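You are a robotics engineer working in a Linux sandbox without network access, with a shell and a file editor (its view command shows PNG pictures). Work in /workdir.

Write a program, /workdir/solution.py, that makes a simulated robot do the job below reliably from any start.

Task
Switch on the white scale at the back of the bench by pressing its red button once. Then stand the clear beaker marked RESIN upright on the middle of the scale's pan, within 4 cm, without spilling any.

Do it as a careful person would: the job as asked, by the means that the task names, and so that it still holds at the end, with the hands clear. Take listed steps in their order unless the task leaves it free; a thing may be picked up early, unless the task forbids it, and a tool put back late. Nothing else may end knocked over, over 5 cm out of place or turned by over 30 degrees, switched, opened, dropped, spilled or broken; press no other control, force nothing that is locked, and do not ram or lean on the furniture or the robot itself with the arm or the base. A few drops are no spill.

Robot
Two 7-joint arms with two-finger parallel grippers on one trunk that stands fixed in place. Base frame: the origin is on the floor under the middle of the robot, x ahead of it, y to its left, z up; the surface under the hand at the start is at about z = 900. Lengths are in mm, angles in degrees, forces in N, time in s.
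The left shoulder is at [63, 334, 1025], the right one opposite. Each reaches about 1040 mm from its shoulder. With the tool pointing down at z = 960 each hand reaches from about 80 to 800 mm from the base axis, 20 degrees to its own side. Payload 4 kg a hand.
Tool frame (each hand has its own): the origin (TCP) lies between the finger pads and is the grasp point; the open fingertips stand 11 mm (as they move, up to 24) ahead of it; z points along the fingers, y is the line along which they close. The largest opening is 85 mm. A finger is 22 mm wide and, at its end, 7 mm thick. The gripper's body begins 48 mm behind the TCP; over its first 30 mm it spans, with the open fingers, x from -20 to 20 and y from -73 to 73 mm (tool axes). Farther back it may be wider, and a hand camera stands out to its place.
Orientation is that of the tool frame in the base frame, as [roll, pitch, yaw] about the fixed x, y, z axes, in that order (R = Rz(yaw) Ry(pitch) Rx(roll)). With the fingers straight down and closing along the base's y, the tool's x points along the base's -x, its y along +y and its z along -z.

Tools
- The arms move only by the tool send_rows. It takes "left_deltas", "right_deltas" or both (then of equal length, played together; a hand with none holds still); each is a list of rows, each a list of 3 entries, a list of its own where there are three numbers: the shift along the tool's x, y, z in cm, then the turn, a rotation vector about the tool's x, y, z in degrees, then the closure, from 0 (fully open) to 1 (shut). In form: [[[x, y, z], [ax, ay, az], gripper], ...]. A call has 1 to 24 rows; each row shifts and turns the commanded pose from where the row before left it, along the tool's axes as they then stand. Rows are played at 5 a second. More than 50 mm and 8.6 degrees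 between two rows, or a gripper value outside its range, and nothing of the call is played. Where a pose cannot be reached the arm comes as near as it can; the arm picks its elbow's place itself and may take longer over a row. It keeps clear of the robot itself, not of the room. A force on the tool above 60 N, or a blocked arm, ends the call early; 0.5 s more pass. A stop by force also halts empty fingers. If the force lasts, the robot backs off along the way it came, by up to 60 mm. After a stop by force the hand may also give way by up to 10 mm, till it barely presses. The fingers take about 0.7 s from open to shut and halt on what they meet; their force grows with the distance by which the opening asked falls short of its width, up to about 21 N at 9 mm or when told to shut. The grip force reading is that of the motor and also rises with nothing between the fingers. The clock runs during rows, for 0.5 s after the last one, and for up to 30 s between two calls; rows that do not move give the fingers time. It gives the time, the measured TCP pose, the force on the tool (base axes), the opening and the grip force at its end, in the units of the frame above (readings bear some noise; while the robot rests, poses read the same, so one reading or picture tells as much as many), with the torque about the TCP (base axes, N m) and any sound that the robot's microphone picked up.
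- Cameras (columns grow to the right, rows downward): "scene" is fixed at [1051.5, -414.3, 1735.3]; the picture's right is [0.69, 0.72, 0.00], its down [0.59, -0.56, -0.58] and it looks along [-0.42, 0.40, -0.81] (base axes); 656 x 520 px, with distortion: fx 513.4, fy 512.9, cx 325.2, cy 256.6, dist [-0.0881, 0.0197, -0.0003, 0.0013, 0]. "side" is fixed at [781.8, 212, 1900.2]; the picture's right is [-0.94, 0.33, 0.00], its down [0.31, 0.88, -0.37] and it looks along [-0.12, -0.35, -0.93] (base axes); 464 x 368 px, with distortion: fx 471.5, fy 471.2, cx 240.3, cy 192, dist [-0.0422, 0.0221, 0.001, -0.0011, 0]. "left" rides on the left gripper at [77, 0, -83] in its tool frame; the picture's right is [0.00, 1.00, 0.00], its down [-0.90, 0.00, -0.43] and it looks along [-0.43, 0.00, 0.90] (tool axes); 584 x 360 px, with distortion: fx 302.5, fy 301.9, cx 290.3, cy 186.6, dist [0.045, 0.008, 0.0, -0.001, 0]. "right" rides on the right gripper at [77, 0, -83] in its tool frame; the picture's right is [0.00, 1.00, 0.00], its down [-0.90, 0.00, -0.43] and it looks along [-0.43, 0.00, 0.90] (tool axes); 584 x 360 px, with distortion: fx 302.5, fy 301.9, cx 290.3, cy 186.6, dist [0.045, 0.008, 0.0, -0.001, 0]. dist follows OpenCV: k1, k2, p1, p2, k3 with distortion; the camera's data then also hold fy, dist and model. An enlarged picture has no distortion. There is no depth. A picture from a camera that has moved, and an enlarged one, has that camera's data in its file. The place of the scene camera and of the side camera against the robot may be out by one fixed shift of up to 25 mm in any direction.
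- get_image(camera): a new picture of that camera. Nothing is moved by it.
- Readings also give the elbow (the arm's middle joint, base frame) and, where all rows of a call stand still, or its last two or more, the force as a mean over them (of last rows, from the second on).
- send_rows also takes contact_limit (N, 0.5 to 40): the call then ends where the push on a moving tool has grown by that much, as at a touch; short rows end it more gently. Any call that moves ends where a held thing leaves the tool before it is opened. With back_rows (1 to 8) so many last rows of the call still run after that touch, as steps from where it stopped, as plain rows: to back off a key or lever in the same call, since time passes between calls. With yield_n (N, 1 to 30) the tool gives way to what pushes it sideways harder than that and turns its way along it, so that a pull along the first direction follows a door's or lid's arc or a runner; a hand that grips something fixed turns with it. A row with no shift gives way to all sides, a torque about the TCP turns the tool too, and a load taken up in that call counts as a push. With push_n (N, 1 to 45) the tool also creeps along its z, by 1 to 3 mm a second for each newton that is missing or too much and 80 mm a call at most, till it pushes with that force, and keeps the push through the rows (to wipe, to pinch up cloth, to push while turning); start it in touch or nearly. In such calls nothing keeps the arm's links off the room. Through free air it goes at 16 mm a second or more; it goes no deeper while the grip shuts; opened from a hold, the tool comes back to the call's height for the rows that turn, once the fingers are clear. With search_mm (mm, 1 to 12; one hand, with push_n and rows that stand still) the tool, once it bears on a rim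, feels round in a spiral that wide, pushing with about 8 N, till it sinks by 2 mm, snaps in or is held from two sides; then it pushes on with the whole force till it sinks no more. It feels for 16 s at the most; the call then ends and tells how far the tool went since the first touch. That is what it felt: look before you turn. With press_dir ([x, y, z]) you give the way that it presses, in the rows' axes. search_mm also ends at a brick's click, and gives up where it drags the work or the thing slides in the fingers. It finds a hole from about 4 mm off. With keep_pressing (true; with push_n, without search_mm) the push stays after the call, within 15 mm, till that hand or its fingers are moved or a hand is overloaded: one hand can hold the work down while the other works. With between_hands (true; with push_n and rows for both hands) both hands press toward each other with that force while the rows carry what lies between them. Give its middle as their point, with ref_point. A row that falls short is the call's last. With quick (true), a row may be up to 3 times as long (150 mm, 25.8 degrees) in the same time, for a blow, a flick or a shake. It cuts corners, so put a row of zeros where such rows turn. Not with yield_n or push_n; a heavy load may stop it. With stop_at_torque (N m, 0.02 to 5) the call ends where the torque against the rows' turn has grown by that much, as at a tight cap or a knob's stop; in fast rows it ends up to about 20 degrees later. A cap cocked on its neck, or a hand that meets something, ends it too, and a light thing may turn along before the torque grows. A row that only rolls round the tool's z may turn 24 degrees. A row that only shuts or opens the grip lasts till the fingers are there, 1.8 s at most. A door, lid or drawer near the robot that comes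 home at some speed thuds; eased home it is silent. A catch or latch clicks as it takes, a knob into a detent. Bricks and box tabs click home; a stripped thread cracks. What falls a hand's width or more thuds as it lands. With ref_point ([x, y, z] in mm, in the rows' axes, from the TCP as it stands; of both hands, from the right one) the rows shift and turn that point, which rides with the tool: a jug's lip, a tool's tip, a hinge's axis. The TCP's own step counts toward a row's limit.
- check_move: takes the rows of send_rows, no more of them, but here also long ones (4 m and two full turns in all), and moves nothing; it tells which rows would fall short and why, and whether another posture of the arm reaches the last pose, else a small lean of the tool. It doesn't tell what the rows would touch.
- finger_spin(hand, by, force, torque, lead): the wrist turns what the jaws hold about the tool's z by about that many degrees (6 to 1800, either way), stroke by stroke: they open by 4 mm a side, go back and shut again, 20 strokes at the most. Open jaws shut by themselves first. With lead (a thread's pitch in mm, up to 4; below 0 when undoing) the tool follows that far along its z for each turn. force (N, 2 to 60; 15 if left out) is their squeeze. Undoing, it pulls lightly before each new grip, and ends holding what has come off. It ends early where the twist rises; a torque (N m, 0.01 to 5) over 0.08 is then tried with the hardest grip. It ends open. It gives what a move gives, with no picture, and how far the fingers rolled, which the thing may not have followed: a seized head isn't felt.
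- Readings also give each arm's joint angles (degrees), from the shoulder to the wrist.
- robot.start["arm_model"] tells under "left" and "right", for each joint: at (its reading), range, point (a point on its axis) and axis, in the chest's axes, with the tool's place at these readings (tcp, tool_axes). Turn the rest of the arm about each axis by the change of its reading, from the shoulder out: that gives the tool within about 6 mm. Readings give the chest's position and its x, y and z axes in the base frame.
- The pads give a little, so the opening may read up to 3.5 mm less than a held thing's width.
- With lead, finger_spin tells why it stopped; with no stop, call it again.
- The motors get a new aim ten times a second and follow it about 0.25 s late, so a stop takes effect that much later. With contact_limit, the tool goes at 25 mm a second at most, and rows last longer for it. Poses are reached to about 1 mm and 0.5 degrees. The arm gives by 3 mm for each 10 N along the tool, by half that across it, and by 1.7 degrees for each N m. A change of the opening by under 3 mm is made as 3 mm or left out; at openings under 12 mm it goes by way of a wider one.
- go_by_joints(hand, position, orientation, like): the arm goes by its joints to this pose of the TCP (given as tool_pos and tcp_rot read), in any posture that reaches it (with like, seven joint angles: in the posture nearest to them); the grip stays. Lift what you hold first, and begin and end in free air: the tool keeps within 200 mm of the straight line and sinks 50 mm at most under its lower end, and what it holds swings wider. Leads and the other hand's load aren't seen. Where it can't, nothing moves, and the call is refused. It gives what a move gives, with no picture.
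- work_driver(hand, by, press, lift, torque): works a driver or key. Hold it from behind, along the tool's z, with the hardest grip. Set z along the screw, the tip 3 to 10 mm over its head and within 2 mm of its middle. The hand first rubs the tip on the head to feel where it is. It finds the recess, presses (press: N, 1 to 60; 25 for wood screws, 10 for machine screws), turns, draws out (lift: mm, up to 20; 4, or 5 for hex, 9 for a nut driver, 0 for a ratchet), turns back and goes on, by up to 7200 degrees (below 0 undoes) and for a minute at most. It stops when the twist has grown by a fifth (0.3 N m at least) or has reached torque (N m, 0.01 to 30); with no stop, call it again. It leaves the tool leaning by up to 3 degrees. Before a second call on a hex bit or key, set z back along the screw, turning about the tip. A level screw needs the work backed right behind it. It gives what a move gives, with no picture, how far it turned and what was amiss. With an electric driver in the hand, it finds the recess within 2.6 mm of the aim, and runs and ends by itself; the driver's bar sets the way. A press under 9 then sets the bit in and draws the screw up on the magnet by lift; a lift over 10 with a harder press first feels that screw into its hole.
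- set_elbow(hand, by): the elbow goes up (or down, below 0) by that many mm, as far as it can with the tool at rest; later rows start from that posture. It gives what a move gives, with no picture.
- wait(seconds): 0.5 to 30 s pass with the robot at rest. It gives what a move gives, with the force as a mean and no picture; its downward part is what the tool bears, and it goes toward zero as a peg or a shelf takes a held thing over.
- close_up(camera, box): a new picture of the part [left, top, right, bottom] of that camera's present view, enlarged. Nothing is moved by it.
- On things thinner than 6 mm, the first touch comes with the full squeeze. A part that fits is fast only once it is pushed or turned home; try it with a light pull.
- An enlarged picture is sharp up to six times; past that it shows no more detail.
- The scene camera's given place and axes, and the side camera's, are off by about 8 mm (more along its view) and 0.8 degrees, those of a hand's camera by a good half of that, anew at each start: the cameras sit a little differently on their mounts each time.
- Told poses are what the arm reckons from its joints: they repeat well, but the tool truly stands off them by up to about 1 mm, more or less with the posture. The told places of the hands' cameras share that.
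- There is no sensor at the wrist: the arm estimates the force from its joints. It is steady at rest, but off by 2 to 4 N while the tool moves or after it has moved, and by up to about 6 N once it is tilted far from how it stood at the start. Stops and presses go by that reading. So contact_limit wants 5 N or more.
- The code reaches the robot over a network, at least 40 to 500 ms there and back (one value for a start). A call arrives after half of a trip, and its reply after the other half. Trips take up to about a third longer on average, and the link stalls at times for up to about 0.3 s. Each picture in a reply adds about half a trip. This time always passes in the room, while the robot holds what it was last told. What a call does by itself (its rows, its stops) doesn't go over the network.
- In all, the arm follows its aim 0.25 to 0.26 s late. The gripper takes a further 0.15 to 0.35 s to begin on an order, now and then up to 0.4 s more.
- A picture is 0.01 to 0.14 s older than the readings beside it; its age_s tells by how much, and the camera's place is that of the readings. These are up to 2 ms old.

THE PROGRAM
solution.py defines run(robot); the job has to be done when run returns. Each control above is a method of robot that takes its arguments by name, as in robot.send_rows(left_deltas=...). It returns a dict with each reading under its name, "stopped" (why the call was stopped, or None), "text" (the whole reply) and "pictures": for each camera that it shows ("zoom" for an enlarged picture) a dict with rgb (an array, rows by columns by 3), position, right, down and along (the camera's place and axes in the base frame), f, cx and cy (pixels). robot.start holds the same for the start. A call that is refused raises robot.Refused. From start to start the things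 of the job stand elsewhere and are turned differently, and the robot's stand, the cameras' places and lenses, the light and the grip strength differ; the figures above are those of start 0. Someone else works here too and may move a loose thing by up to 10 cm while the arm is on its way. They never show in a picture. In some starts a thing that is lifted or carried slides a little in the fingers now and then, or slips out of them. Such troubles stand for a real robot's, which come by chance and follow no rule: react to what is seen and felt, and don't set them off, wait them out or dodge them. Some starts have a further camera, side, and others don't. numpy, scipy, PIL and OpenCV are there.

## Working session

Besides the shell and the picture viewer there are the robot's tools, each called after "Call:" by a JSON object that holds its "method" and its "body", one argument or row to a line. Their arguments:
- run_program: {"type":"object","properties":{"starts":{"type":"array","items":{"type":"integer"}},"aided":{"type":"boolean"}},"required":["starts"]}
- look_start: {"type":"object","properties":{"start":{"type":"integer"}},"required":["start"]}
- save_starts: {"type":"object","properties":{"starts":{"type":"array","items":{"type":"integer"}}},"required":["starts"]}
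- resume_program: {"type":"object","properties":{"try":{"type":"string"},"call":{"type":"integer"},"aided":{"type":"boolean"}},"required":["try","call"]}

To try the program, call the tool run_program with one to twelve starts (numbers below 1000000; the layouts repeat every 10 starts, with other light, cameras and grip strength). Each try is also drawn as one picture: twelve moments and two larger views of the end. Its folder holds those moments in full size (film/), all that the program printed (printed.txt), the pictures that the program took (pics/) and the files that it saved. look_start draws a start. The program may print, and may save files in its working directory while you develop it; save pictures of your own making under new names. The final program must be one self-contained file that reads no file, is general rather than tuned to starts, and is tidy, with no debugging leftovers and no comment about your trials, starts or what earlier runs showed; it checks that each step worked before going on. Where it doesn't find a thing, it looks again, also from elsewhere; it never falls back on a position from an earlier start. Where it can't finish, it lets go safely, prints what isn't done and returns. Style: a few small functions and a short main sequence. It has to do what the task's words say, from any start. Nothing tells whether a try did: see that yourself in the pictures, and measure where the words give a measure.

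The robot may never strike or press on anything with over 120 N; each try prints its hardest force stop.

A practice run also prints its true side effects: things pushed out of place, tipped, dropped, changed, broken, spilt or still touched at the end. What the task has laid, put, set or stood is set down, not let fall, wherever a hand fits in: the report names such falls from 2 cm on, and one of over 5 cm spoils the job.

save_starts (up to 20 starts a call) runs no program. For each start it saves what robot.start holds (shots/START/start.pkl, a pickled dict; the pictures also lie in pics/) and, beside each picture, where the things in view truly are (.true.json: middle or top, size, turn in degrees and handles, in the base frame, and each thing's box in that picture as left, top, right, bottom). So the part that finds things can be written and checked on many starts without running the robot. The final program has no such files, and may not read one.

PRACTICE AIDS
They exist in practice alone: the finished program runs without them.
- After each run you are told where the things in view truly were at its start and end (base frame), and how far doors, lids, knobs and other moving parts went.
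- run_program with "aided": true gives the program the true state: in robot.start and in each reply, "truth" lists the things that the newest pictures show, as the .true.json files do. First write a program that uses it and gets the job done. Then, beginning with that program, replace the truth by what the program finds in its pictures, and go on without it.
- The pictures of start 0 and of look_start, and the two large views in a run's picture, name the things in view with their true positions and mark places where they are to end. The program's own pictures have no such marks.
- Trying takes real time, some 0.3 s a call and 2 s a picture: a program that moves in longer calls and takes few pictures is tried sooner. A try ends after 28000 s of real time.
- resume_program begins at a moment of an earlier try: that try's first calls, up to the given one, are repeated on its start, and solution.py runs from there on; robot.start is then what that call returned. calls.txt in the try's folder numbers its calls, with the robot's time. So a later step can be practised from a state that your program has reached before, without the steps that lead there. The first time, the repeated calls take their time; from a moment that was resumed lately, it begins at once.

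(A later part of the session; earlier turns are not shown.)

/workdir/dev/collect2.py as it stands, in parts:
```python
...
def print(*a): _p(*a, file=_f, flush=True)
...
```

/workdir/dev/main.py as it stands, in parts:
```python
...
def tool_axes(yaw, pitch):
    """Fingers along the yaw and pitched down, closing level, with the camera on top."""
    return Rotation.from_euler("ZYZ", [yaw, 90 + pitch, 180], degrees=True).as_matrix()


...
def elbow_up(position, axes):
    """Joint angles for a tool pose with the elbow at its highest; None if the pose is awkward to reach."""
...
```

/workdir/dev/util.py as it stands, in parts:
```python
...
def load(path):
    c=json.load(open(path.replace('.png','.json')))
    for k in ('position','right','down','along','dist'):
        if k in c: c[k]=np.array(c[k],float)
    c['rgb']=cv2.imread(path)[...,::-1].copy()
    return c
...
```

```bash
cd /workdir && cat dev/main.py
```

```text
"""Switch the white scale on, then stand the RESIN beaker on the middle of its pan.

The right arm does the job and finds everything with its hand camera; the left arm is parked.
Lengths are in mm and angles in degrees, in the base frame unless said otherwise.
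"""
from collections import namedtuple
from contextlib import suppress

import cv2
import numpy as np
from scipy import ndimage, optimize
from scipy.spatial.transform import Rotation

UP = np.array([0.0, 0.0, 1.0])
CIRCLE = np.array([(np.cos(angle), np.sin(angle), 0) for angle in np.linspace(0, 2 * np.pi, 49)])
BENCH = 900.0
CLUTTER_TOP = BENCH + 75  # the tallest of the things that stand around the beaker
CARRY_HEIGHT = BENCH + 110  # of the beaker's foot: clear of those things and of the pan
TRAVEL_HEIGHT = BENCH + 230  # of the empty hand

# The right arm.
SHOULDER = np.array([63.0, -334.0, 1025.0])
UPPER_ARM, FOREARM, HAND = 421.0, 314.0, 310.0
SHUT_TIP = np.array([11.0, 0.0, 24.0])  # upper edge of the shut fingertips, tool axes
UNDERSIDE = np.array([(x, side * y, z) for side in (-1, 1) for x, y, z in (  # of the open hand, tool axes
    (-11, 50, 11), (-11, 54, -10), (-14, 62, -30), (-20, 73, -48), (-20, 73, -78), (-20, 25, -60),
    (-35, 15, -80), (-38, 15, -115), (-43, 18, -150), (-43, 18, -185))], float)

# The beaker, which narrows toward its foot, and how it is taken.
BEAKER_HEIGHT, RIM_RADIUS, FOOT_RADIUS, TAPER = 100.0, 39.4, 34.5, 0.058
GRASP_HEIGHT, GRASP_PITCH = 50.0, 24.0
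GRASP_SHORT = 3.0  # the TCP stops this far before the beaker's axis

# The scale, from the middle of its red button: (into the scale, to the left, up).
BUTTON_HEIGHT, BUTTON_SPACING = 42.0, 40.0
BUTTON_FACE = np.array([-5.5, 0.0, 0.0])
DISPLAY = np.array([9.0, 120.0, 0.0])
PAN, PAN_HALF_WIDTH = np.array([122.5, 80.0, 31.0]), 97.0
PRESS_PITCH, PRESS_GAP = 52.0, 12.0
ON_MIDDLE = 28  # the 4 cm allowed, less what the camera may be off

# Where to look from: tool position, yaw, pitch.
SCALE_VIEWPOINTS = (((480, -170, 1130), 10, 25), ((520, 0, 1170), 10, 25), ((540, -300, 1170), 0, 25))
BENCH_VIEWPOINTS = (((350, 50, 1240), 38, 40), ((520, 20, 1220), 20, 40), ((290, 190, 1200), 60, 40),
                    ((400, -150, 1240), 10, 45), ((700, -60, 1180), 15, 28))

Scale = namedtuple("Scale", "button yaw")


class Trouble(Exception):
    """A step did not work."""


# ---------------------------------------------------------------- geometry

def ring(angles):
    """Level unit vectors at these angles (radians)."""
    return np.stack([np.cos(angles), np.sin(angles), np.zeros_like(angles)], -1)


def heading(yaw):
    return ring(np.radians(yaw))


def bearing(vector):
    return np.degrees(np.arctan2(vector[1], vector[0]))


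def tool_axes(yaw, pitch):
    """Fingers along the yaw and pitched down, closing level, with the camera on top."""
    return Rotation.from_euler("ZYZ", [yaw, 90 + pitch, 180], degrees=True).as_matrix()


def on_scale(scale, offsets):
    return scale.button + offsets @ Rotation.from_euler("z", -scale.yaw, degrees=True).as_matrix()


def grid(*axes):
    return np.stack(np.meshgrid(*axes, indexing="ij"), -1).reshape(-1, len(axes))


def peak(score, candidates, step=1.0):
    """The best of the candidates, refined, and its score."""
    scores = np.concatenate([score(part) for part in np.array_split(candidates, 1 + len(candidates) // 4000)])
    start = candidates[scores.argmax()]
    simplex = np.vstack([start, start + step * np.eye(len(start))])
    fit = optimize.minimize(lambda p: -score(p[None])[0], start, method="Nelder-Mead",
                            options={"initial_simplex": simplex, "xatol": 0.05, "fatol": 1e-3})
    return fit.x, -fit.fun


def elbow_up(position, axes):
    """Joint angles for a tool pose with the elbow at its highest; None if the pose is awkward to reach."""
    wrist = position - HAND * axes[:, 2]
    span = wrist - SHOULDER
    reach = np.linalg.norm(span)
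    if not 270 < reach < 725 or np.hypot(*wrist[:2]) < 150:
        return None
    bend = np.arccos((reach ** 2 - UPPER_ARM ** 2 - FOREARM ** 2) / (2 * UPPER_ARM * FOREARM))
    lean = np.arccos(span[2] / reach) - np.arctan2(FOREARM * np.sin(bend), UPPER_ARM + FOREARM * np.cos(bend))
    turn, lean, bend = bearing(span), np.degrees(lean), np.degrees(bend)
    forearm = Rotation.from_euler("ZY", [turn, lean + bend], degrees=True)
    twist, flex, roll = (forearm.inv() * Rotation.from_matrix(axes * (-1, -1, 1))).as_euler("ZYZ", degrees=True)
    if abs(twist) > 90:
        twist, flex, roll = twist - np.copysign(180, twist), -flex, roll - np.copysign(180, roll)
    return [float(angle) for angle in (turn, lean, 0, bend, -twist, flex, -roll)] if abs(flex) < 105 else None


# ---------------------------------------------------------------- seeing

class View:
    """A picture of the hand camera, with the camera's model and the pose of the tool that carries it."""

    def __init__(self, picture, tool, axes, camera_error):
        self.rgb, self.tool, self.tool_axes = picture["rgb"], tool, axes
        self.hue, self.saturation, self.value = cv2.cvtColor(self.rgb, cv2.COLOR_RGB2HSV).astype(int).transpose(2, 0, 1)
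        self.position = picture["position"] + axes @ camera_error
        self.axes = np.column_stack([picture[name] for name in ("right", "down", "along")])
        self.focal = np.array([picture["f"], picture.get("fy", picture["f"])])
        self.centre = np.array([picture["cx"], picture["cy"]])
        self.radial = picture.get("dist", (0.0, 0.0))[:2]

    def stretch(self, xy):
        squared = np.minimum((xy ** 2).sum(-1, keepdims=True), 2.0)
        return 1 + squared * (self.radial[0] + squared * self.radial[1])

    def pixels(self, points):
        local = (points - self.position) @ self.axes
        xy = local[..., :2] / np.maximum(local[..., 2:], 1.0)
        return xy * self.stretch(xy) * self.focal + self.centre

    def mm_per_pixel(self, points):
        return (points - self.position) @ self.axes[:, 2] / self.focal[0]

    def on_level(self, pixels, z):
        """Where the rays through these pixels meet the height z."""
        xy = distorted = (pixels - self.centre) / self.focal
        for _ in range(5):
            xy = distorted / self.stretch(xy)
        rays = xy @ self.axes[:, :2].T + self.axes[:, 2]
        return self.position + rays * (z - self.position[2]) / rays[..., 2:]

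    def sample(self, image, points):
        """An image's values where these points are seen; zero outside the picture."""
        uv = self.pixels(points)
        return ndimage.map_coordinates(image, [uv[..., 1], uv[..., 0]], order=1)

    def coloured(self):
        return (self.saturation > 100) & (self.value > 40)

    def edges(self, blur):
        """The direction of edges and thin lines, however faint, as complex numbers of twice the angle."""
        image = cv2.GaussianBlur(self.rgb.astype(np.float32), (0, 0), 0.6 * blur)
        slope = cv2.Sobel(image, cv2.CV_32F, 1, 0) + 1j * cv2.Sobel(image, cv2.CV_32F, 0, 1)
        energy = ndimage.gaussian_filter((abs(slope) ** 2).sum(-1), blur)
        return -ndimage.gaussian_filter((slope ** 2).sum(-1), blur) / (energy + 2 * np.median(energy) + 1e-6)

    def match(self, edges, lines):
        """How well the edges follow polylines (..., points, 3), from -1 to 1."""
        uv = self.pixels(lines)
        steps = np.diff(uv[..., 0] + 1j * uv[..., 1])
        seen = self.sample(edges, (lines[..., 1:, :] + lines[..., :-1, :]) / 2)
        return (seen * np.conj(steps) ** 2 / (abs(steps) ** 2 + 1e-9)).real.mean(-1)


def see_camera_error(view, earlier_rgb):
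    """How far the camera sits from its told place (tool axes), judged by the pads of the open fingers."""
    light = ndimage.gaussian_filter(np.log(np.mean([view.rgb, earlier_rgb], (0, 3)) + 10), 0.8)
    borders = []  # a point on a border of a pad, and the way to the border's lighter side
    for side, t in grid([-1, 1], np.linspace(0.1, 0.9, 9)):
        borders += [[(20 * t - 10, 42.6 * side, 9.3), (0, 0, 1)], [(-10.5, 42.6 * side, 9 - 30 * t), (-1, 0, 0)],
                    [(11, 44.3 * side, 9 - 34 * t), (0, side, 0)], [(11, 49.8 * side, -3 - 22 * t), (0, -side, 0)]]
    points, lighter = np.array(borders).transpose(1, 0, 2)

    def contrast(errors):
        bright, dark = (view.sample(light, view.tool + (points + way * lighter - errors[:, None]) @ view.tool_axes.T)
                        for way in (0.8, -0.8))
        return np.minimum(bright - dark, 0.4).mean(-1)

    return peak(contrast, grid(*[np.arange(-16.0, 17.0)] * 3), 0.5)[0]


def see_buttons(view):
    """Every place where a red button has a blue one at its left, as on the front of the scale."""
    def spots(first_hue, hues):
        mask = view.coloured() & ((view.hue - first_hue) % 180 < hues)
        _, _, stats, middles = cv2.connectedComponentsWithStats(mask.astype(np.uint8))
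        places = view.on_level(middles[1:], BENCH + BUTTON_HEIGHT)
        widths = np.sqrt(stats[1:, cv2.CC_STAT_AREA]) * view.mm_per_pixel(places)
        return places[(widths > 9) & (widths < 24)]

    return [Scale(red, bearing(blue - red) - 90) for red in spots(168, 22) for blue in spots(98, 30)
            if abs(np.linalg.norm(blue - red) - BUTTON_SPACING) < 7 and abs(bearing(blue - red) - 90) < 45]


def see_scale(view):
    """The scale: the two buttons with the square pan above them. None if it is not seen."""
    edges = view.edges(1.5)
    corners = PAN + PAN_HALF_WIDTH * np.array([(-1, -1, 0), (-1, 1, 0), (1, 1, 0), (1, -1, 0), (-1, -1, 0)])
    outline = np.vstack([np.linspace(a, b, 12, endpoint=False) for a, b in zip(corners, corners[1:])])
    for button, yaw in see_buttons(view):
        def fit(poses):
            return view.match(edges, np.array([on_scale(Scale(button + (x, y, 0), a), outline) for x, y, a in poses]))
        pose, score = peak(fit, grid(np.arange(-8.0, 9, 2), np.arange(-6.0, 7, 2), yaw + np.arange(-8, 9)))
        if score > 0.4:
            return Scale(button, pose[2])
    return None


def see_display_lit(view, scale):
    """Whether green digits stand out in the display."""
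    greenness = view.rgb[..., 1] - view.rgb[..., (0, 2)].mean(-1)
    window = view.sample(greenness, on_scale(scale, DISPLAY + grid([0], np.arange(-50, 51), np.arange(-15, 16))))
    return np.percentile(window, 98) - np.median(window) > 13


def see_beaker(view, scale, around, within):
    """The foot of the beaker, standing upright on the bench or the pan near a place; None if it is not seen."""
    edges = view.edges(np.clip(1 / view.mm_per_pixel(around + BEAKER_HEIGHT * UP), 1.1, 3.0))
    bright_colour = (view.coloured() & (view.value > 90)).astype(float)
    heights = np.linspace(0, 0.9 * BEAKER_HEIGHT, 9)[:, None]
    radii, pan = FOOT_RADIUS + TAPER * heights, on_scale(scale, PAN)

    def stand(places):
        over_pan = (abs(places - pan[:2]) < PAN_HALF_WIDTH).all(-1)
        return np.column_stack([places, np.where(over_pan, pan[2], BENCH)])

    def fit(places):
        feet = stand(places)[:, None]
        x, y, z = np.moveaxis(view.position - feet, -1, 0)
        facing, spread = np.arctan2(y, x), np.arccos(np.minimum((FOOT_RADIUS + TAPER * z) / np.hypot(x, y), 0.95))
        rim = feet + BEAKER_HEIGHT * UP + RIM_RADIUS * CIRCLE
        base = feet + (FOOT_RADIUS - 1) * ring(facing + spread * np.linspace(-1, 1, 13))
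        sides = [feet + heights * UP + radii * ring(facing + way * spread) for way in (-1, 1)]
        shape = 0.55 * view.match(edges, rim) + 0.15 * sum(view.match(edges, line) for line in (base, *sides))
        paint = view.sample(bright_colour, feet + BEAKER_HEIGHT / 2 * UP + 5 * CIRCLE).mean(-1)
        return shape - 0.6 * paint

    steps = np.arange(-within, within + 1, 4.0 if within > 150 else 2.0)
    place, score = peak(fit, around[:2] + grid(steps, steps))
    return stand(place[None])[0] if score > 0.57 and np.linalg.norm(place - around[:2]) < within else None


def see_between_fingers(view):
    """The foot and the tilt (top forward) of the beaker between the fingers, from its rim; None if it is not seen."""
    left = -view.tool_axes[:, 1]
    forward = np.cross(left, UP)
    edges = view.edges(2.0)

    def rim(poses):
        ahead, aside, above, tilt = poses.T[..., None, None]
        axis = UP * np.cos(np.radians(tilt)) + forward * np.sin(np.radians(tilt))
        middle = view.tool + ahead * forward + aside * left + above * axis
        return middle, axis, CIRCLE[:, :1] * left + CIRCLE[:, 1:2] * np.cross(left, axis)

    def fit(poses):
        middle, axis, spokes = rim(poses)
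        to_camera = view.position - middle
        face_on = ((to_camera * axis).sum(-1) / np.linalg.norm(to_camera, axis=-1))[:, 0]
        shape = sum(view.match(edges, middle + (RIM_RADIUS + wall) * spokes) for wall in (-0.9, 0.9)) / 2
        # Seen edge-on, a rim would match any straight line; far from the pads, it could not be held.
        return shape * np.clip(face_on / 0.4, 0, 1) - 0.001 * (poses[:, 0] - GRASP_SHORT) ** 2

    pose, score = peak(fit, grid(np.arange(-7.0, 16, 2), [-3, 0, 3], np.arange(10, 82, 2), np.arange(-30, 31, 3)))
    middle, axis, _ = rim(pose[None])
    return ((middle - BEAKER_HEIGHT * axis)[0, 0], pose[3]) if score > 0.45 else None


def see_room(view, scale, foot):
    """A function that tells how far points are from the scale and from the coloured things around the beaker."""
    free, resin = (~view.coloured()).astype(np.uint8), foot + 25 * UP
    cv2.circle(free, view.pixels(resin).astype(int).tolist(), int(1.1 * RIM_RADIUS / view.mm_per_pixel(resin)), 1, -1)
    distance = ndimage.distance_transform_edt(free)

    def room_at(points):
        from_scale = abs(points - on_scale(scale, PAN))[:, :2].max(-1) - PAN[0]
        return np.minimum(view.sample(distance, points) * view.mm_per_pixel(points), from_scale)

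    return room_at


# ---------------------------------------------------------------- moving

class Arm:
    """The right arm, moved by poses in the base frame. A move that does not arrive raises Trouble."""

    def __init__(self, robot):
        self.robot, self.reading, self.closure, self.camera_error = robot, robot.start, 0.0, None

    @property
    def position(self):
        return np.array(self.reading["right_tool_pos"], float)

    @property
    def axes(self):
        return Rotation.from_euler("xyz", self.reading["right_tcp_rot"], degrees=True).as_matrix()

    @property
    def yaw(self):
        return bearing(self.axes[:, 2])

    @property
    def pitch(self):
        return -np.degrees(np.arcsin(self.axes[2, 2]))

    @property
    def holding(self):
        return self.closure > 0 and 62 < self.reading["right_opening"] < 83

    def look(self):
        picture = self.robot.get_image(camera="right")["pictures"]["right"]
        if self.camera_error is None:
            as_told = View(picture, self.position, self.axes, np.zeros(3))
            self.camera_error = see_camera_error(as_told, self.robot.start["pictures"]["right"]["rgb"])
        return View(picture, self.position, self.axes, self.camera_error)

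    def swing(self, position, yaw, pitch):
        """Go by the joints through free air, ending with the elbow up."""
        position, axes = np.array(position, float), tool_axes(yaw, pitch)
        angles = Rotation.from_matrix(axes).as_euler("xyz", degrees=True)
        self.reading = self.robot.go_by_joints(hand="right", position=position.tolist(), orientation=angles.tolist(),
                                               like=elbow_up(position, axes))
        self.check_arrival(position)

    def rows(self, position, axes, row_mm, row_degrees):
        shift, turn = position - self.position, Rotation.from_matrix(self.axes.T @ axes).as_rotvec(degrees=True)
        count = int(max(np.linalg.norm(shift) / row_mm, np.linalg.norm(turn) / row_degrees)) + 1
        turned = self.axes @ Rotation.from_rotvec(np.outer(np.arange(count), turn / count), degrees=True).as_matrix()
        return [[(shift @ now / count / 10).tolist(), (turn / count).tolist(), self.closure] for now in turned]

    def send(self, rows, **options):
        self.reading = self.robot.send_rows(right_deltas=rows, **options)
        return self.reading["stopped"]

    def move(self, position, axes=None, speed=150, **options):
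        """Go along a straight line at this speed (mm/s), in legs, between which the elbow is kept off the bench."""
        axes = self.axes if axes is None else axes
        verdict = self.robot.check_move(right_deltas=self.rows(position, axes, 60, 15))["text"]
        if "fall short" in verdict:
            raise Trouble(verdict)
        for _ in range(20):
            if self.reading["right_elbow"][2] < BENCH + 250:
                self.reading = self.robot.set_elbow(hand="right", by=120)
            rows = self.rows(position, axes, speed / 5, 5)
            if self.send(rows[:10], **options):
                raise Trouble(self.reading["stopped"])
            if len(rows) <= 10:
                break
        if np.linalg.norm(self.position - position) > 2:
            self.send(self.rows(position, axes, speed / 5, 5)[:10], **options)
        self.check_arrival(position)

    def check_arrival(self, position):
        if self.reading["stopped"] or np.linalg.norm(self.position - position) > 6:
            raise Trouble(self.reading["stopped"] or "the hand did not arrive")

    def feel(self, shift, force):
        """Creep along a shift until something pushes back with this force."""
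        row_mm = max(2, np.linalg.norm(shift) / 23)
        self.send(self.rows(self.position + shift, self.axes, row_mm, 5), contact_limit=force)

    def grip(self, closure):
        self.closure = closure
        self.send([[[0, 0, 0], [0, 0, 0], closure]] * 3)


def park_left_arm(robot):
    reading = robot.go_by_joints(hand="left", position=[230, 660, 1240], orientation=[180, 0, -125],
                                 like=robot.start["left_joint angles"])
    if reading["stopped"]:
        raise Trouble(reading["stopped"])


def beaker_in_hand(arm):
    """The foot and the tilt of the held beaker; where it cannot be made out, those of a grip that has not slid."""
    if not arm.holding:
        raise Trouble("the beaker left the fingers")
    return see_between_fingers(arm.look()) or (arm.position - GRASP_HEIGHT * UP, arm.pitch - GRASP_PITCH)


def carry(arm, place, yaw):
    """Lift the held beaker clear and bring it over a place, upright; see how it sits before each leg."""
    for _ in range(15):
        foot, tilt = beaker_in_hand(arm)
        way, rise = (place - foot) * (1, 1, 0), max(CARRY_HEIGHT - foot[2], 0)
        pitch = np.clip(arm.pitch - 0.75 * tilt, 8, 30) if abs(tilt) > 6 else arm.pitch
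        if np.linalg.norm(way) < 10 and abs(pitch - arm.pitch) < 3:
            return
        share = 0 if rise > 12 else 160 / max(np.linalg.norm(way), 160)
        axes = tool_axes(arm.yaw + share * (yaw - arm.yaw), pitch)
        arm.move(foot + share * way + rise * UP + axes @ arm.axes.T @ (arm.position - foot), axes, speed=80)
    raise Trouble("the beaker keeps sliding in the fingers")


def set_down(arm, level):
    """Lower the held beaker until it stands, at this level or on what it meets, and open the fingers."""
    for force in (6, 9, 12):
        height = beaker_in_hand(arm)[0][2] - level
        if height < 5:
            break
        arm.feel(-(height + 6) * UP, force)
    arm.grip(0.0)


def withdraw(arm):
    """Let go safely, draw the fingers back level from whatever is between them, and rise."""
    if arm.holding:
        set_down(arm, BENCH)
    if arm.closure:
        arm.grip(0.0)
    if arm.position[2] < TRAVEL_HEIGHT - 10:
        arm.move(arm.position - 55 * heading(arm.yaw) + 10 * UP, speed=60)
        arm.move(arm.position * (1, 1, 0) - 50 * heading(arm.yaw) + TRAVEL_HEIGHT * UP)


# ---------------------------------------------------------------- the steps of the job

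def find_scale(arm):
    for viewpoint in SCALE_VIEWPOINTS:
        arm.swing(*viewpoint)
        scale = see_scale(arm.look())
        if scale is not None:
            return scale
    raise Trouble("the scale was not found")


def before_button(scale, lift=0.0):
    """The tool pose with the shut fingertips just before the button, then lifted back along the fingers."""
    axes = tool_axes(scale.yaw, PRESS_PITCH)
    return on_scale(scale, BUTTON_FACE - (PRESS_GAP, 0, 0)) - axes @ (SHUT_TIP + (0, 0, lift)), axes


def switch_on(arm, scale):
    """Press the red button; again only if it neither clicked nor lit the display. Returns the scale, seen closer."""
    arm.move(*before_button(scale, 100))
    near = [seen.button for seen in see_buttons(arm.look()) if np.linalg.norm(seen.button - scale.button) < 25]
    scale = Scale(near[0], scale.yaw) if near else scale
    arm.grip(1.0)
    for force in (15, 28, 42):
        arm.move(*before_button(scale), contact_limit=12)
        arm.feel((PRESS_GAP + 6 + force / 2) * heading(scale.yaw), force)
        clicked = "click" in str(arm.reading.get("heard"))
        arm.move(*before_button(scale), speed=60)
        arm.move(*before_button(scale, 100))
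        if any(see_display_lit(arm.look(), scale) for _ in range(2)):
            return scale
        if clicked:
            break
    raise Trouble("the display stays dark")


def find_beaker(arm, scale):
    """The beaker's foot, seen from afar and confirmed from overhead, and that overhead view."""
    for position, yaw, pitch in 2 * BENCH_VIEWPOINTS:
        arm.swing(position, yaw, pitch)
        foot = see_beaker(arm.look(), scale, np.array([*position[:2], BENCH]) + 250 * heading(yaw), 420)
        if foot is None:
            continue
        yaw = bearing(foot - SHOULDER)
        arm.swing(foot * (1, 1, 0) - 200 * heading(yaw) + (TRAVEL_HEIGHT + 40) * UP, yaw, 45)
        overhead = arm.look()
        foot = see_beaker(overhead, scale, foot, 30)
        if foot is not None:
            return foot, overhead
    raise Trouble("the beaker was not found standing upright")


def approach(foot, yaw):
    """The tool positions on the way to the beaker: above it, lower, just before it, and around it."""
    grasp = foot + GRASP_HEIGHT * UP
    stations = ((110, max(TRAVEL_HEIGHT - grasp[2], 110)), (85, 95), (52, 8), (GRASP_SHORT, 0))
    return [grasp - back * heading(yaw) + up * UP for back, up in stations]


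def roomiest_yaw(view, scale, foot):
    """The direction from which the hand can take the beaker with room around it, as near straight on as may be."""
    room_at, straight = see_room(view, scale, foot), bearing(foot - SHOULDER)

    def cost(yaw):
        axes, stations = tool_axes(yaw, GRASP_PITCH), approach(foot, yaw)
        if any(elbow_up(station, axes) is None for station in stations):
            return np.inf
        points = np.vstack([station + UNDERSIDE @ axes.T for station in np.linspace(*stations[2:], 3)])
        room = np.maximum(room_at(points), 2 * (points[:, 2] - CLUTTER_TOP))
        return (np.maximum(25 - room, 0) ** 2).mean() + 0.1 * abs(yaw - straight)

    yaw = min(straight + np.arange(-75, 61, 5), key=cost)
    if cost(yaw) == np.inf:
        raise Trouble("the beaker is out of reach")
    return yaw


def take_beaker(arm, scale, foot, yaw):
    """Close in on the beaker from its side, looking again at every station, and grip it. Returns where it stands."""
    arm.swing(approach(foot, yaw)[0], yaw, GRASP_PITCH)
    for station, options in ((1, {}), (2, {"contact_limit": 12}), (2, {"contact_limit": 12})):
        foot = see_beaker(arm.look(), scale, foot, 24)
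        if foot is None:
            raise Trouble("the beaker is no longer where it was seen")
        arm.move(approach(foot, yaw)[station], **options)
    arm.move(approach(foot, yaw)[3], speed=50, contact_limit=12)
    held = see_between_fingers(arm.look())
    if held is None or np.linalg.norm((held[0] - foot)[:2]) > 10:
        raise Trouble("the beaker is not between the fingers")
    arm.grip(1.0)
    if not arm.holding:
        raise Trouble("the fingers did not close on the beaker")
    return foot


def move_beaker(arm, foot, pan):
    """Stand the gripped beaker on the pan; if that fails, stand it back where it was."""
    yaw = arm.yaw
    try:
        carry(arm, pan, bearing(pan - SHOULDER))
        set_down(arm, pan[2])
    finally:
        if arm.holding:
            carry(arm, foot, yaw)
            set_down(arm, foot[2])


def weigh_beaker(arm, scale):
    """Bring the beaker to the pan, starting afresh after any trouble, until it is seen standing on the middle."""
    pan = on_scale(scale, PAN)
    for _ in range(6):
        foot, overhead = find_beaker(arm, scale)
        if np.linalg.norm(foot - pan) < ON_MIDDLE:
            return
        try:
            foot = take_beaker(arm, scale, foot, roomiest_yaw(overhead, scale, foot))
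            move_beaker(arm, foot, pan)
        except (Trouble, arm.robot.Refused) as trouble:
            print("Starting afresh:", trouble)
        withdraw(arm)
        if see_beaker(arm.look(), scale, pan, ON_MIDDLE) is not None:
            return
    raise Trouble("the beaker could not be brought to the pan")


def run(robot):
    arm = Arm(robot)
    undone = "the scale is not switched on and the beaker is not on its pan"
    try:
        park_left_arm(robot)
        scale = switch_on(arm, find_scale(arm))
        undone = "the beaker is not on the pan"
        withdraw(arm)
        weigh_beaker(arm, scale)
        print("Done: the scale is on and the beaker stands on the middle of its pan.")
    except (Trouble, robot.Refused) as trouble:
        print(f"Not done: {undone} ({trouble}).")
        with suppress(Trouble, robot.Refused):
            withdraw(arm)
```

```bash
cd /workdir && cat runs/014_start69/log.txt; cat runs/014_start69/calls.txt; cat dev/wrap.py; ls runs | tail -30
```

```text
go_by_joints 4.7 [349.5, -140.9, 1158.4] [-179.9, -0.1, -180.0] F [-0.2, -1.4, -0.3] q [10, 6, -25, 81, 2, 94, 144] el [99.0, -329.0, 1444.0] op 85.2 0.0  None
go_by_joints 11.6 [480.4, -170.3, 1130.6] [-179.9, -64.8, 10.0] F [3.5, -0.6, 0.4] q [36, -11, -1, 135, -76, -25, 62] el [-0.1, -380.9, 1438.1] op 85.2 0.1  None
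PIC 0 find_scale ([337.0, 250.0, 950.0], 0)
   peak [[5.02, -4.23, 0.55], 0.39]
   peak [[-7.51, 2.76, -1.1], 0.72]
   see_scale [[830.08, -120.17, 942.0], -1.1]
send_rows 15.4 [727.7, -118.0, 1033.1] [179.9, -38.1, -0.9] F [1.0, 0.3, -1.1] q [15, 34, -16, 76, -141, -42, 130] el [284.8, -275.9, 1376.1] op 85.2 0.0  None
PIC 1 switch_on ([337.0, 250.0, 950.0], 0)
send_rows 17.7 [727.7, -118.1, 1033.0] [179.9, -38.3, -0.9] F [1.3, -1.3, -1.5] q [15, 34, -16, 76, -140, -42, 130] el [284.8, -275.9, 1376.1] op 0.0 19.7  None
send_rows 22.7 [793.5, -120.3, 954.4] [-179.8, -38.1, -1.4] F [0.5, -0.4, -1.8] q [14, 46, -14, 69, -138, -37, 130] el [351.2, -261.0, 1320.1] op 0.0 19.8  None
send_rows 26.0 [809.0, -119.5, 954.2] [180.0, -37.3, -1.2] F [-2.2, -0.3, -1.1] q [14, 48, -15, 64, -140, -40, 134] el [363.9, -260.2, 1308.0] op 0.0 14.2 click STOP stopped in row 13 (right hand): the force on the tool changed by as much as was asked; the commanded pose now lies on the row's li
send_rows 27.2 [794.4, -120.9, 954.0] [-179.8, -38.5, -1.3] F [0.7, -1.0, -1.1] q [15, 45, -13, 69, -138, -36, 130] el [350.0, -258.9, 1321.1] op 0.0 19.3  None
send_rows 28.8 [730.7, -118.7, 1032.3] [179.7, -38.1, -0.9] F [1.8, -1.1, -2.0] q [15, 34, -16, 76, -141, -42, 131] el [287.2, -274.1, 1374.0] op 0.0 19.4  None
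PIC 2 <genexpr> ([337.0, 250.0, 950.0], 0)
   see_display_lit bool
send_rows 31.5 [731.1, -118.2, 1032.5] [179.8, -38.1, -0.9] F [2.5, -1.6, -0.7] q [15, 34, -16, 76, -141, -42, 131] el [288.0, -274.0, 1373.9] op 85.2 0.1  None
send_rows 33.3 [676.6, -117.3, 1042.7] [179.8, -38.1, -0.9] F [2.2, 0.4, -1.3] q [17, 27, -16, 85, -139, -41, 125] el [245.1, -281.2, 1400.0] op 85.2 0.1  None
send_rows 34.9 [626.1, -116.1, 1130.0] [179.8, -38.0, -1.0] F [2.4, -0.2, -1.9] q [17, 18, -19, 82, -146, -52, 131] el [187.0, -298.0, 1424.8] op 85.2 0.0  None
REFUSED go_by_joints it found no way there; nothing moved
1 4.7 s go_by_joints
2 11.6 s go_by_joints
3 11.7 s get_image
4 12.8 s check_move
5 15.4 s send_rows
6 15.6 s get_image
7 17.7 s send_rows
8 17.9 s check_move
9 22.7 s send_rows
10 26.0 s send_rows
11 26.2 s check_move
12 27.2 s send_rows
13 27.3 s check_move
14 28.8 s send_rows
15 28.9 s get_image
16 31.5 s send_rows
17 31.6 s check_move
18 33.3 s send_rows
19 33.4 s check_move
20 34.9 s send_rows


# ---- development wrapper
import pickle as _pk, traceback as _tb
_log = open('log.txt', 'w'); _shots = []; _state = {}
def _w(*a): print(*a, file=_log, flush=True)
def _r(x):
    if isinstance(x, (tuple, list)): return [_r(v) for v in x]
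    try: return np.round(x, 2).tolist()
    except Exception: return type(x).__name__
class _Robot:
    def __init__(s, r): s._r, s.start, s.Refused = r, r.start, r.Refused
    def __getattr__(s, name):
        def call(**kw):
            try: o = getattr(s._r, name)(**kw)
            except s.Refused as e: _w('REFUSED', name, e); raise
            T = {t['name']: t for t in o.get('truth', [])}; c = T.get('resin cup')
            if name == 'check_move':
                if 'every row' not in o['text']: _w('CHECK', o['text'])
            elif name == 'get_image':
                a = _state['arm']
                _shots.append(dict(pic=o['pictures']['right'], truth=T, pose=(a.position, a.axes), err=a.camera_error, caller=_tb.extract_stack()[-3].name))
                _w('PIC', len(_shots)-1, _shots[-1]['caller'], c and (c['centre'], c['tilt']))
            else:
                _w(name, o['time_s'], o['right_tool_pos'], o['right_tcp_rot'], 'F', o['right_force'], 'q', np.round(o['right_joint angles']).astype(int).tolist(), 'el', o['right_elbow'], 'op', o['right_opening'], o['right_grip_force'], o.get('heard', ''), o['stopped'] and 'STOP ' + o['stopped'][:130])
            return o
        return call
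def _spy(name):
    f = globals()[name]
    def g(*a, **k):
        o = f(*a, **k); _w('  ', name, _r(o)); return o
    globals()[name] = g
for _n in ('peak', 'see_scale', 'see_display_lit', 'roomiest_yaw', 'see_between_fingers'): _spy(_n)
_init = Arm.__init__
def _ini(s, r): _init(s, r); _state['arm'] = s
Arm.__init__ = _ini
_run = run
def run(robot):
    try: _run(_Robot(robot))
    finally: _pk.dump(_shots, open('shots.pkl', 'wb'))
009_start1140
009_start1246
009_start130
009_start231
009_start332
009_start433
009_start534
009_start635
009_start736
009_start837
009_start938
010_start1140
010_start23
011_start40
011_start42
011_start44
011_start46
012_start50
012_start52
012_start53
012_start54
012_start56
012_start58
013_start61
013_start65
013_start67
013_start69
014_start67
014_start69
014_start70
```

```bash
cd /workdir && grep -l REFUSED runs/*/log.txt; grep -h REFUSED runs/*/log.txt | sort | uniq -c; python - <<'E'
import pickle,glob,json,numpy as np
s=pickle.load(open(sorted(glob.glob('shots/*/start.pkl'))[0],'rb'))
am=s['arm_model']['right']
print(am.keys() if isinstance(am,dict) else am)
for k,v in am.items(): print(k,v)
import sys; sys.path.insert(0,'dev')
import main as m
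for v in m.SCALE_VIEWPOINTS+m.BENCH_VIEWPOINTS:
    print(v, np.round(m.elbow_up(np.array(v[0],float), m.tool_axes(*v[1:]))))
E
for r in runs/009_*; do echo $r; grep -h "see_scale" $r/log.txt; grep -h "go_by_joints" $r/log.txt | sed -e 's/F \[[^]]*\]//' | cut -c1-150; done
```

```text
runs/014_start69/log.txt
      1 REFUSED go_by_joints it found no way there; nothing moved
dict_keys(['at', 'range', 'point', 'axis', 'slides', 'tcp', 'tool_axes'])
at [31.28, 4.87, -1.05, 69.53, 0.12, 105.62, 147.67]
range [[-175.0, 175.0], [-126.0, 126.0], [-175.0, 175.0], [2.0, 145.0], [-175.0, 175.0], [-117.0, 117.0], [-175.0, 175.0]]
point [[60.0, -330.0, -128.4], [62.8, -334.6, 0.0], [81.4, -330.8, 209.6], [93.2, -316.1, 419.3], [259.5, -203.4, 475.3], [345.6, -148.8, 503.8], [345.5, -148.7, 336.3]]
axis [[0.0, 0.0, 1.0], [-0.5193, 0.8546, 0.0], [-0.0726, -0.0441, -0.9964], [-0.5348, 0.845, 0.0016], [-0.8141, -0.5148, -0.2689], [-0.5343, 0.8453, -0.0004], [0.0001, 0.0005, 1.0]]
slides [False, False, False, False, False, False, False]
tcp [345.5, -148.8, 194.3]
tool_axes [[-1.0, 0.0005, 0.0001], [0.0005, 1.0, -0.0005], [-0.0001, -0.0005, -1.0]]
((480, -170, 1130), 10, 25) [ 39. -11.   0. 135. -77. -27.  63.]
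((520, 0, 1170), 10, 25) [  58.    8.    0.  109.   81.   43. -103.]
((540, -300, 1170), 0, 25) [ 10. -11.   0. 127. -87.  -9.  83.]
((350, 50, 1240), 38, 40) [ 67.  -8.   0.  98.  30.  48. -41.]
((520, 20, 1220), 20, 40) [ 49.   6.   0.  88.  33.  44. -44.]
((290, 190, 1200), 60, 40) [ 71.   3.   0.  95.  16.  33. -21.]
((400, -150, 1240), 10, 45) [ 50. -17.   0. 101.  31.  62. -47.]
((700, -60, 1180), 15, 28) [ 29.  18.   0.  91.  51.  16. -56.]
runs/009_start1039
   see_scale [[829.29, -120.31, 942.0], -0.85]
go_by_joints 5.7 [357.2, -118.1, 1158.3] [180.0, 0.0, -179.9]  q [31, 7, -5, 78, 1, 95, 144] el [108.0, -308.0, 1442.1] op 85.2 0.1  None
go_by_joints 12.5 [480.3, -170.3, 1130.2] [179.6, -64.9, 10.4]  q [34, -11, -3, 135, -76, -24, 62] el [-0.9, -378.1, 1438.1] op 85.2 0.0  None
go_by_joints 44.8 [349.7, 49.8, 1239.9] [-179.9, -50.0, 37.8]  q [63, -8, -2, 98, 29, 47, -40] el [38.1, -384.9, 1441.0] op 85.2 0.1  None
go_by_joints 49.1 [252.0, 68.8, 1170.0] [179.9, -45.0, 64.7]  q [67, -12, 3, 111, 1, 36, 0] el [31.1, -412.9, 1436.0] op 85.2 0.0  None
go_by_joints 52.6 [289.9, 148.0, 1129.9] [179.9, -66.1, 64.8]  q [64, 0, 1, 128, 4, -13, -4] el [64.0, -334.7, 1446.0] op 85.2 0.1  None
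runs/009_start1140
   see_scale [[832.56, -121.21, 942.0], -0.76]
go_by_joints 4.8 [404.4, -219.8, 1158.1] [-179.9, 0.0, 179.9]  q [-33, 16, -69, 77, 15, 96, 146] el [148.9, -398.9, 1430.2] op 85.3 0.0  None
go_by_joints 12.0 [480.0, -169.7, 1130.0] [179.9, -64.9, 9.9]  q [36, -10, -1, 135, -76, -25, 62] el [1.0, -380.2, 1438.2] op 85.3 0.1  None
go_by_joints 56.4 [350.2, 50.2, 1240.1] [180.0, -49.9, 38.1]  q [64, -8, -2, 98, 28, 47, -39] el [39.0, -384.1, 1442.0] op 84.8 0.1  None
go_by_joints 61.4 [502.7, -47.4, 1169.6] [-179.7, -45.0, 33.2]  q [43, -1, 12, 101, -2, 35, 3] el [61.0, -337.0, 1446.0] op 84.8 0.0  None
go_by_joints 68.2 [574.3, 121.5, 1130.1] [179.5, -66.0, -31.3]  q [66, 55, 4, 36, 63, 95, -94] el [203.0, -15.9, 1264.8] op 84.8 0.0  None
runs/009_start1246
   see_scale [[734.37, -170.54, 942.0], -0.15]
go_by_joints 5.2 [354.5, -126.5, 1158.1] [180.0, 0.0, -179.9]  q [31, 6, -4, 79, 0, 94, 145] el [101.0, -312.0, 1443.0] op 85.3 0.0  None
go_by_joints 12.2 [480.0, -170.2, 1130.0] [179.5, -65.0, 10.3]  q [35, -10, -2, 135, -76, -25, 62] el [-0.0, -378.0, 1438.2] op 85.3 0.1  None
go_by_joints 50.9 [349.8, 49.8, 1239.6] [-180.0, -49.7, 38.2]  q [63, -8, -2, 98, 28, 47, -38] el [38.9, -383.8, 1442.0] op 84.8 0.0  None
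go_by_joints 56.0 [325.3, 186.8, 1169.5] [179.7, -44.8, 63.1]  q [62, 7, -1, 92, 0, 36, 0] el [90.0, -286.1, 1442.1] op 84.8 0.0  None
go_by_joints 61.7 [342.6, 282.8, 1130.1] [-179.7, -66.0, 48.1]  q [76, 20, -1, 102, -80, -26, 67] el [100.1, -191.2, 1420.0] op 84.8 0.0  None
runs/009_start130
   see_scale [[832.54, -119.07, 942.0], -0.67]
go_by_joints 5.1 [342.0, -157.7, 1213.8] [180.0, 0.0, 179.9]  q [31, 4, 0, 72, 0, 104, 149] el [85.1, -321.1, 1445.2] op 85.3 0.2  None
go_by_joints 12.6 [479.8, -170.4, 1129.8] [-179.4, -64.9, 9.6]  q [35, -11, -1, 135, -75, -24, 61] el [-0.9, -380.0, 1438.0] op 85.3 0.0  None
go_by_joints 52.0 [349.6, 50.0, 1240.1] [180.0, -50.1, 38.2]  q [63, -8, -2, 99, 28, 46, -39] el [38.0, -385.8, 1441.0] op 85.3 0.0  None
go_by_joints 56.9 [501.5, -45.8, 1170.1] [-179.8, -44.9, 33.3]  q [42, -1, 10, 101, -2, 35, 2] el [61.0, -336.9, 1445.9] op 85.3 0.0  None
go_by_joints 63.1 [573.8, 122.3, 1130.2] [179.5, -66.0, -31.1]  q [66, 55, 3, 36, 64, 95, -94] el [204.1, -15.9, 1265.0] op 85.3 0.0  None
runs/009_start231
   see_scale [[838.69, -69.42, 942.0], -1.12]
go_by_joints 5.5 [418.2, -190.7, 1158.3] [-180.0, 0.0, 180.0]  q [-8, 13, -39, 74, 8, 96, 151] el [149.0, -349.0, 1436.0] op 85.1 0.0  None
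go_by_joints 12.5 [479.8, -170.2, 1129.8] [179.9, -65.0, 9.8]  q [35, -10, -2, 135, -76, -25, 62] el [-0.1, -379.0, 1437.9] op 85.1 0.0  None
go_by_joints 45.9 [350.2, 50.0, 1240.4] [-180.0, -50.2, 38.0]  q [61, -8, -4, 98, 28, 46, -39] el [36.2, -384.1, 1440.9] op 85.1 0.1  None
go_by_joints 50.5 [333.5, 26.7, 1169.7] [179.9, -44.9, 53.0]  q [53, -11, 1, 110, -1, 36, 1] el [17.0, -397.0, 1438.2] op 85.1 0.0  None
go_by_joints 54.1 [386.2, 96.7, 1129.7] [179.5, -66.0, 53.7]  q [53, 0, 1, 127, 6, -13, -5] el [66.9, -329.8, 1445.9] op 85.1 0.1  None
runs/009_start332
   see_scale [[781.25, -120.72, 942.0], -0.86]
go_by_joints 4.8 [356.9, -118.6, 1158.2] [180.0, 0.0, -179.9]  q [30, 7, -6, 78, 1, 95, 144] el [108.0, -308.7, 1441.9] op 85.2 0.0  None
go_by_joints 11.7 [480.3, -170.0, 1130.2] [-179.9, -64.9, 9.8]  q [34, -10, -3, 135, -76, -25, 62] el [-0.9, -377.9, 1437.9] op 85.2 0.0  None
go_by_joints 48.2 [350.2, 49.8, 1240.2] [179.8, -50.0, 38.3]  q [64, -8, -2, 98, 29, 47, -39] el [38.8, -385.0, 1441.1] op 85.2 0.1  None
go_by_joints 53.0 [249.3, 112.5, 1170.3] [-179.8, -44.9, 67.0]  q [68, -6, 2, 106, -1, 35, 1] el [48.1, -376.0, 1442.8] op 85.2 0.0  None
go_by_joints 56.8 [284.0, 196.8, 1129.9] [180.0, -66.2, 67.6]  q [64, 5, -2, 122, 5, -13, -4] el [80.9, -298.0, 1444.2] op 85.2 0.0  None
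runs/009_start433
   see_scale [[836.38, -171.54, 942.0], -0.39]
go_by_joints 5.0 [377.6, -262.7, 1158.4] [180.0, 0.0, 180.0]  q [-55, 20, -94, 83, 20, 98, 144] el [130.0, -451.0, 1422.0] op 85.1 0.1  None
go_by_joints 12.2 [480.1, -170.4, 1130.0] [179.9, -65.0, 10.1]  q [36, -11, -1, 135, -76, -25, 62] el [0.1, -380.1, 1438.1] op 85.1 0.0  None
go_by_joints 51.1 [350.4, 50.0, 1239.8] [-179.8, -50.1, 38.0]  q [61, -8, -3, 98, 28, 46, -38] el [35.9, -385.0, 1441.0] op 85.1 0.0  None
go_by_joints 56.0 [505.6, -91.1, 1169.2] [179.9, -44.7, 29.0]  q [36, -3, 8, 103, 0, 35, 1] el [45.0, -348.1, 1444.9] op 85.1 0.1  None
go_by_joints 60.1 [576.3, -37.0, 1130.1] [-179.3, -65.9, 23.6]  q [33, 8, -1, 118, -38, -15, 33] el [113.2, -301.9, 1441.0] op 85.1 0.1  None
runs/009_start534
   see_scale [[833.1, -67.59, 942.0], -0.88]
go_by_joints 4.7 [363.8, -96.2, 1195.4] [180.0, 0.0, -180.0]  q [36, 10, -2, 68, 0, 102, 142] el [124.0, -290.1, 1439.0] op 85.2 0.1  None
go_by_joints 12.0 [479.7, -170.0, 1130.1] [179.9, -65.1, 10.0]  q [36, -11, -2, 135, -75, -25, 61] el [0.0, -380.2, 1438.0] op 85.2 0.1  None
go_by_joints 47.5 [350.1, 50.1, 1240.0] [-179.6, -49.7, 37.8]  q [63, -8, -2, 98, 28, 47, -38] el [38.0, -383.9, 1442.1] op 85.2 0.0  None
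go_by_joints 52.0 [513.3, 123.7, 1170.0] [-180.0, -45.0, 45.4]  q [42, 15, -3, 82, 1, 37, 0] el [146.1, -258.9, 1430.1] op 85.2 0.1  None
go_by_joints 55.4 [574.9, 186.0, 1129.8] [179.5, -65.8, 45.8]  q [44, 24, -1, 95, 2, -5, -2] el [187.1, -214.0, 1409.1] op 85.2 0.1  None
runs/009_start635
   see_scale [[729.92, -119.11, 942.0], -0.58]
go_by_joints 5.0 [404.0, -220.5, 1158.4] [180.0, 0.0, 179.9]  q [-33, 16, -70, 78, 15, 96, 146] el [148.0, -399.0, 1431.0] op 85.1 0.1  None
go_by_joints 12.0 [480.2, -169.9, 1130.4] [179.9, -65.3, 9.9]  q [36, -10, -2, 135, -75, -26, 61] el [1.1, -378.9, 1438.0] op 85.1 0.0  None
go_by_joints 47.3 [349.9, 49.9, 1240.3] [-179.9, -49.9, 38.2]  q [62, -8, -2, 98, 28, 47, -38] el [37.2, -385.3, 1441.0] op 85.1 0.1  None
go_by_joints 52.0 [335.3, 14.4, 1170.2] [180.0, -44.9, 52.0]  q [51, -12, 0, 111, -2, 36, 2] el [8.0, -402.1, 1435.9] op 85.1 0.0  None
go_by_joints 55.9 [390.8, 85.1, 1129.8] [179.4, -66.0, 52.2]  q [56, 0, 6, 128, 3, -13, -2] el [63.1, -336.0, 1446.1] op 85.1 0.0  None
runs/009_start736
   see_scale [[735.65, -168.63, 942.0], 0.41]
go_by_joints 4.7 [347.1, -146.2, 1158.8] [-180.0, 0.2, -179.9]  q [12, 5, -23, 81, 2, 94, 146] el [92.0, -328.9, 1443.8] op 85.1 0.0  None
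go_by_joints 11.6 [479.9, -170.2, 1129.8] [-179.8, -65.0, 9.8]  q [36, -11, -1, 135, -76, -25, 62] el [1.2, -380.0, 1438.0] op 85.1 0.1  None
go_by_joints 44.6 [350.2, 50.0, 1240.3] [-179.6, -50.2, 37.8]  q [61, -8, -4, 99, 28, 46, -39] el [36.0, -385.0, 1441.2] op 85.1 0.2  None
go_by_joints 48.9 [324.7, 189.8, 1169.8] [-179.7, -44.9, 63.2]  q [59, 8, -4, 92, 0, 35, 1] el [93.1, -285.1, 1442.1] op 85.1 0.0  None
go_by_joints 54.0 [341.5, 285.8, 1130.0] [-179.7, -65.9, 48.3]  q [76, 20, 0, 101, -81, -26, 68] el [99.1, -189.0, 1419.0] op 85.1 0.1  None
runs/009_start837
   see_scale [[783.98, -122.72, 942.0], -1.01]
go_by_joints 4.6 [347.4, -145.4, 1158.1] [-179.9, 0.0, 179.8]  q [12, 5, -23, 81, 2, 94, 145] el [94.1, -329.1, 1443.9] op 85.1 0.1  None
go_by_joints 11.3 [479.9, -170.2, 1129.7] [179.9, -64.9, 10.2]  q [35, -11, -2, 135, -76, -25, 62] el [-0.9, -379.1, 1438.1] op 85.1 0.1  None
go_by_joints 44.0 [350.1, 50.1, 1240.3] [-179.9, -50.0, 38.1]  q [63, -8, -2, 98, 28, 47, -39] el [38.0, -385.0, 1440.9] op 85.1 0.0  None
go_by_joints 48.5 [282.4, 62.9, 1170.4] [179.7, -44.8, 61.1]  q [60, -11, 0, 110, -1, 36, 2] el [25.9, -399.9, 1438.0] op 85.1 0.0  None
go_by_joints 52.0 [324.3, 140.6, 1130.1] [179.6, -65.9, 61.6]  q [58, 1, -2, 126, 6, -13, -5] el [68.0, -328.1, 1445.8] op 85.1 0.0  None
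runs/009_start938
   see_scale [[778.89, -122.36, 942.0], -0.95]
go_by_joints 5.1 [355.0, -123.7, 1186.0] [179.8, 0.0, 180.0]  q [33, 7, -2, 74, 0, 100, 145] el [104.9, -307.1, 1443.1] op 85.2 0.0  None
go_by_joints 12.2 [480.3, -170.1, 1130.1] [179.4, -65.0, 10.6]  q [33, -11, -3, 135, -75, -25, 62] el [-2.0, -376.9, 1437.9] op 85.2 0.1  None
go_by_joints 44.5 [350.0, 49.6, 1240.0] [-179.9, -50.0, 38.2]  q [62, -8, -3, 98, 28, 46, -38] el [36.9, -385.1, 1440.9] op 85.2 0.1  None
go_by_joints 49.0 [449.0, 70.5, 1170.6] [179.8, -44.8, 46.2]  q [45, 4, -1, 96, 0, 35, 1] el [86.0, -312.0, 1443.9] op 85.2 0.0  None
go_by_joints 52.3 [513.4, 135.5, 1130.0] [-180.0, -65.8, 46.1]  q [42, 15, -4, 109, -1, -10, 2] el [142.9, -262.0, 1432.0] op 85.2 0.0  None
```

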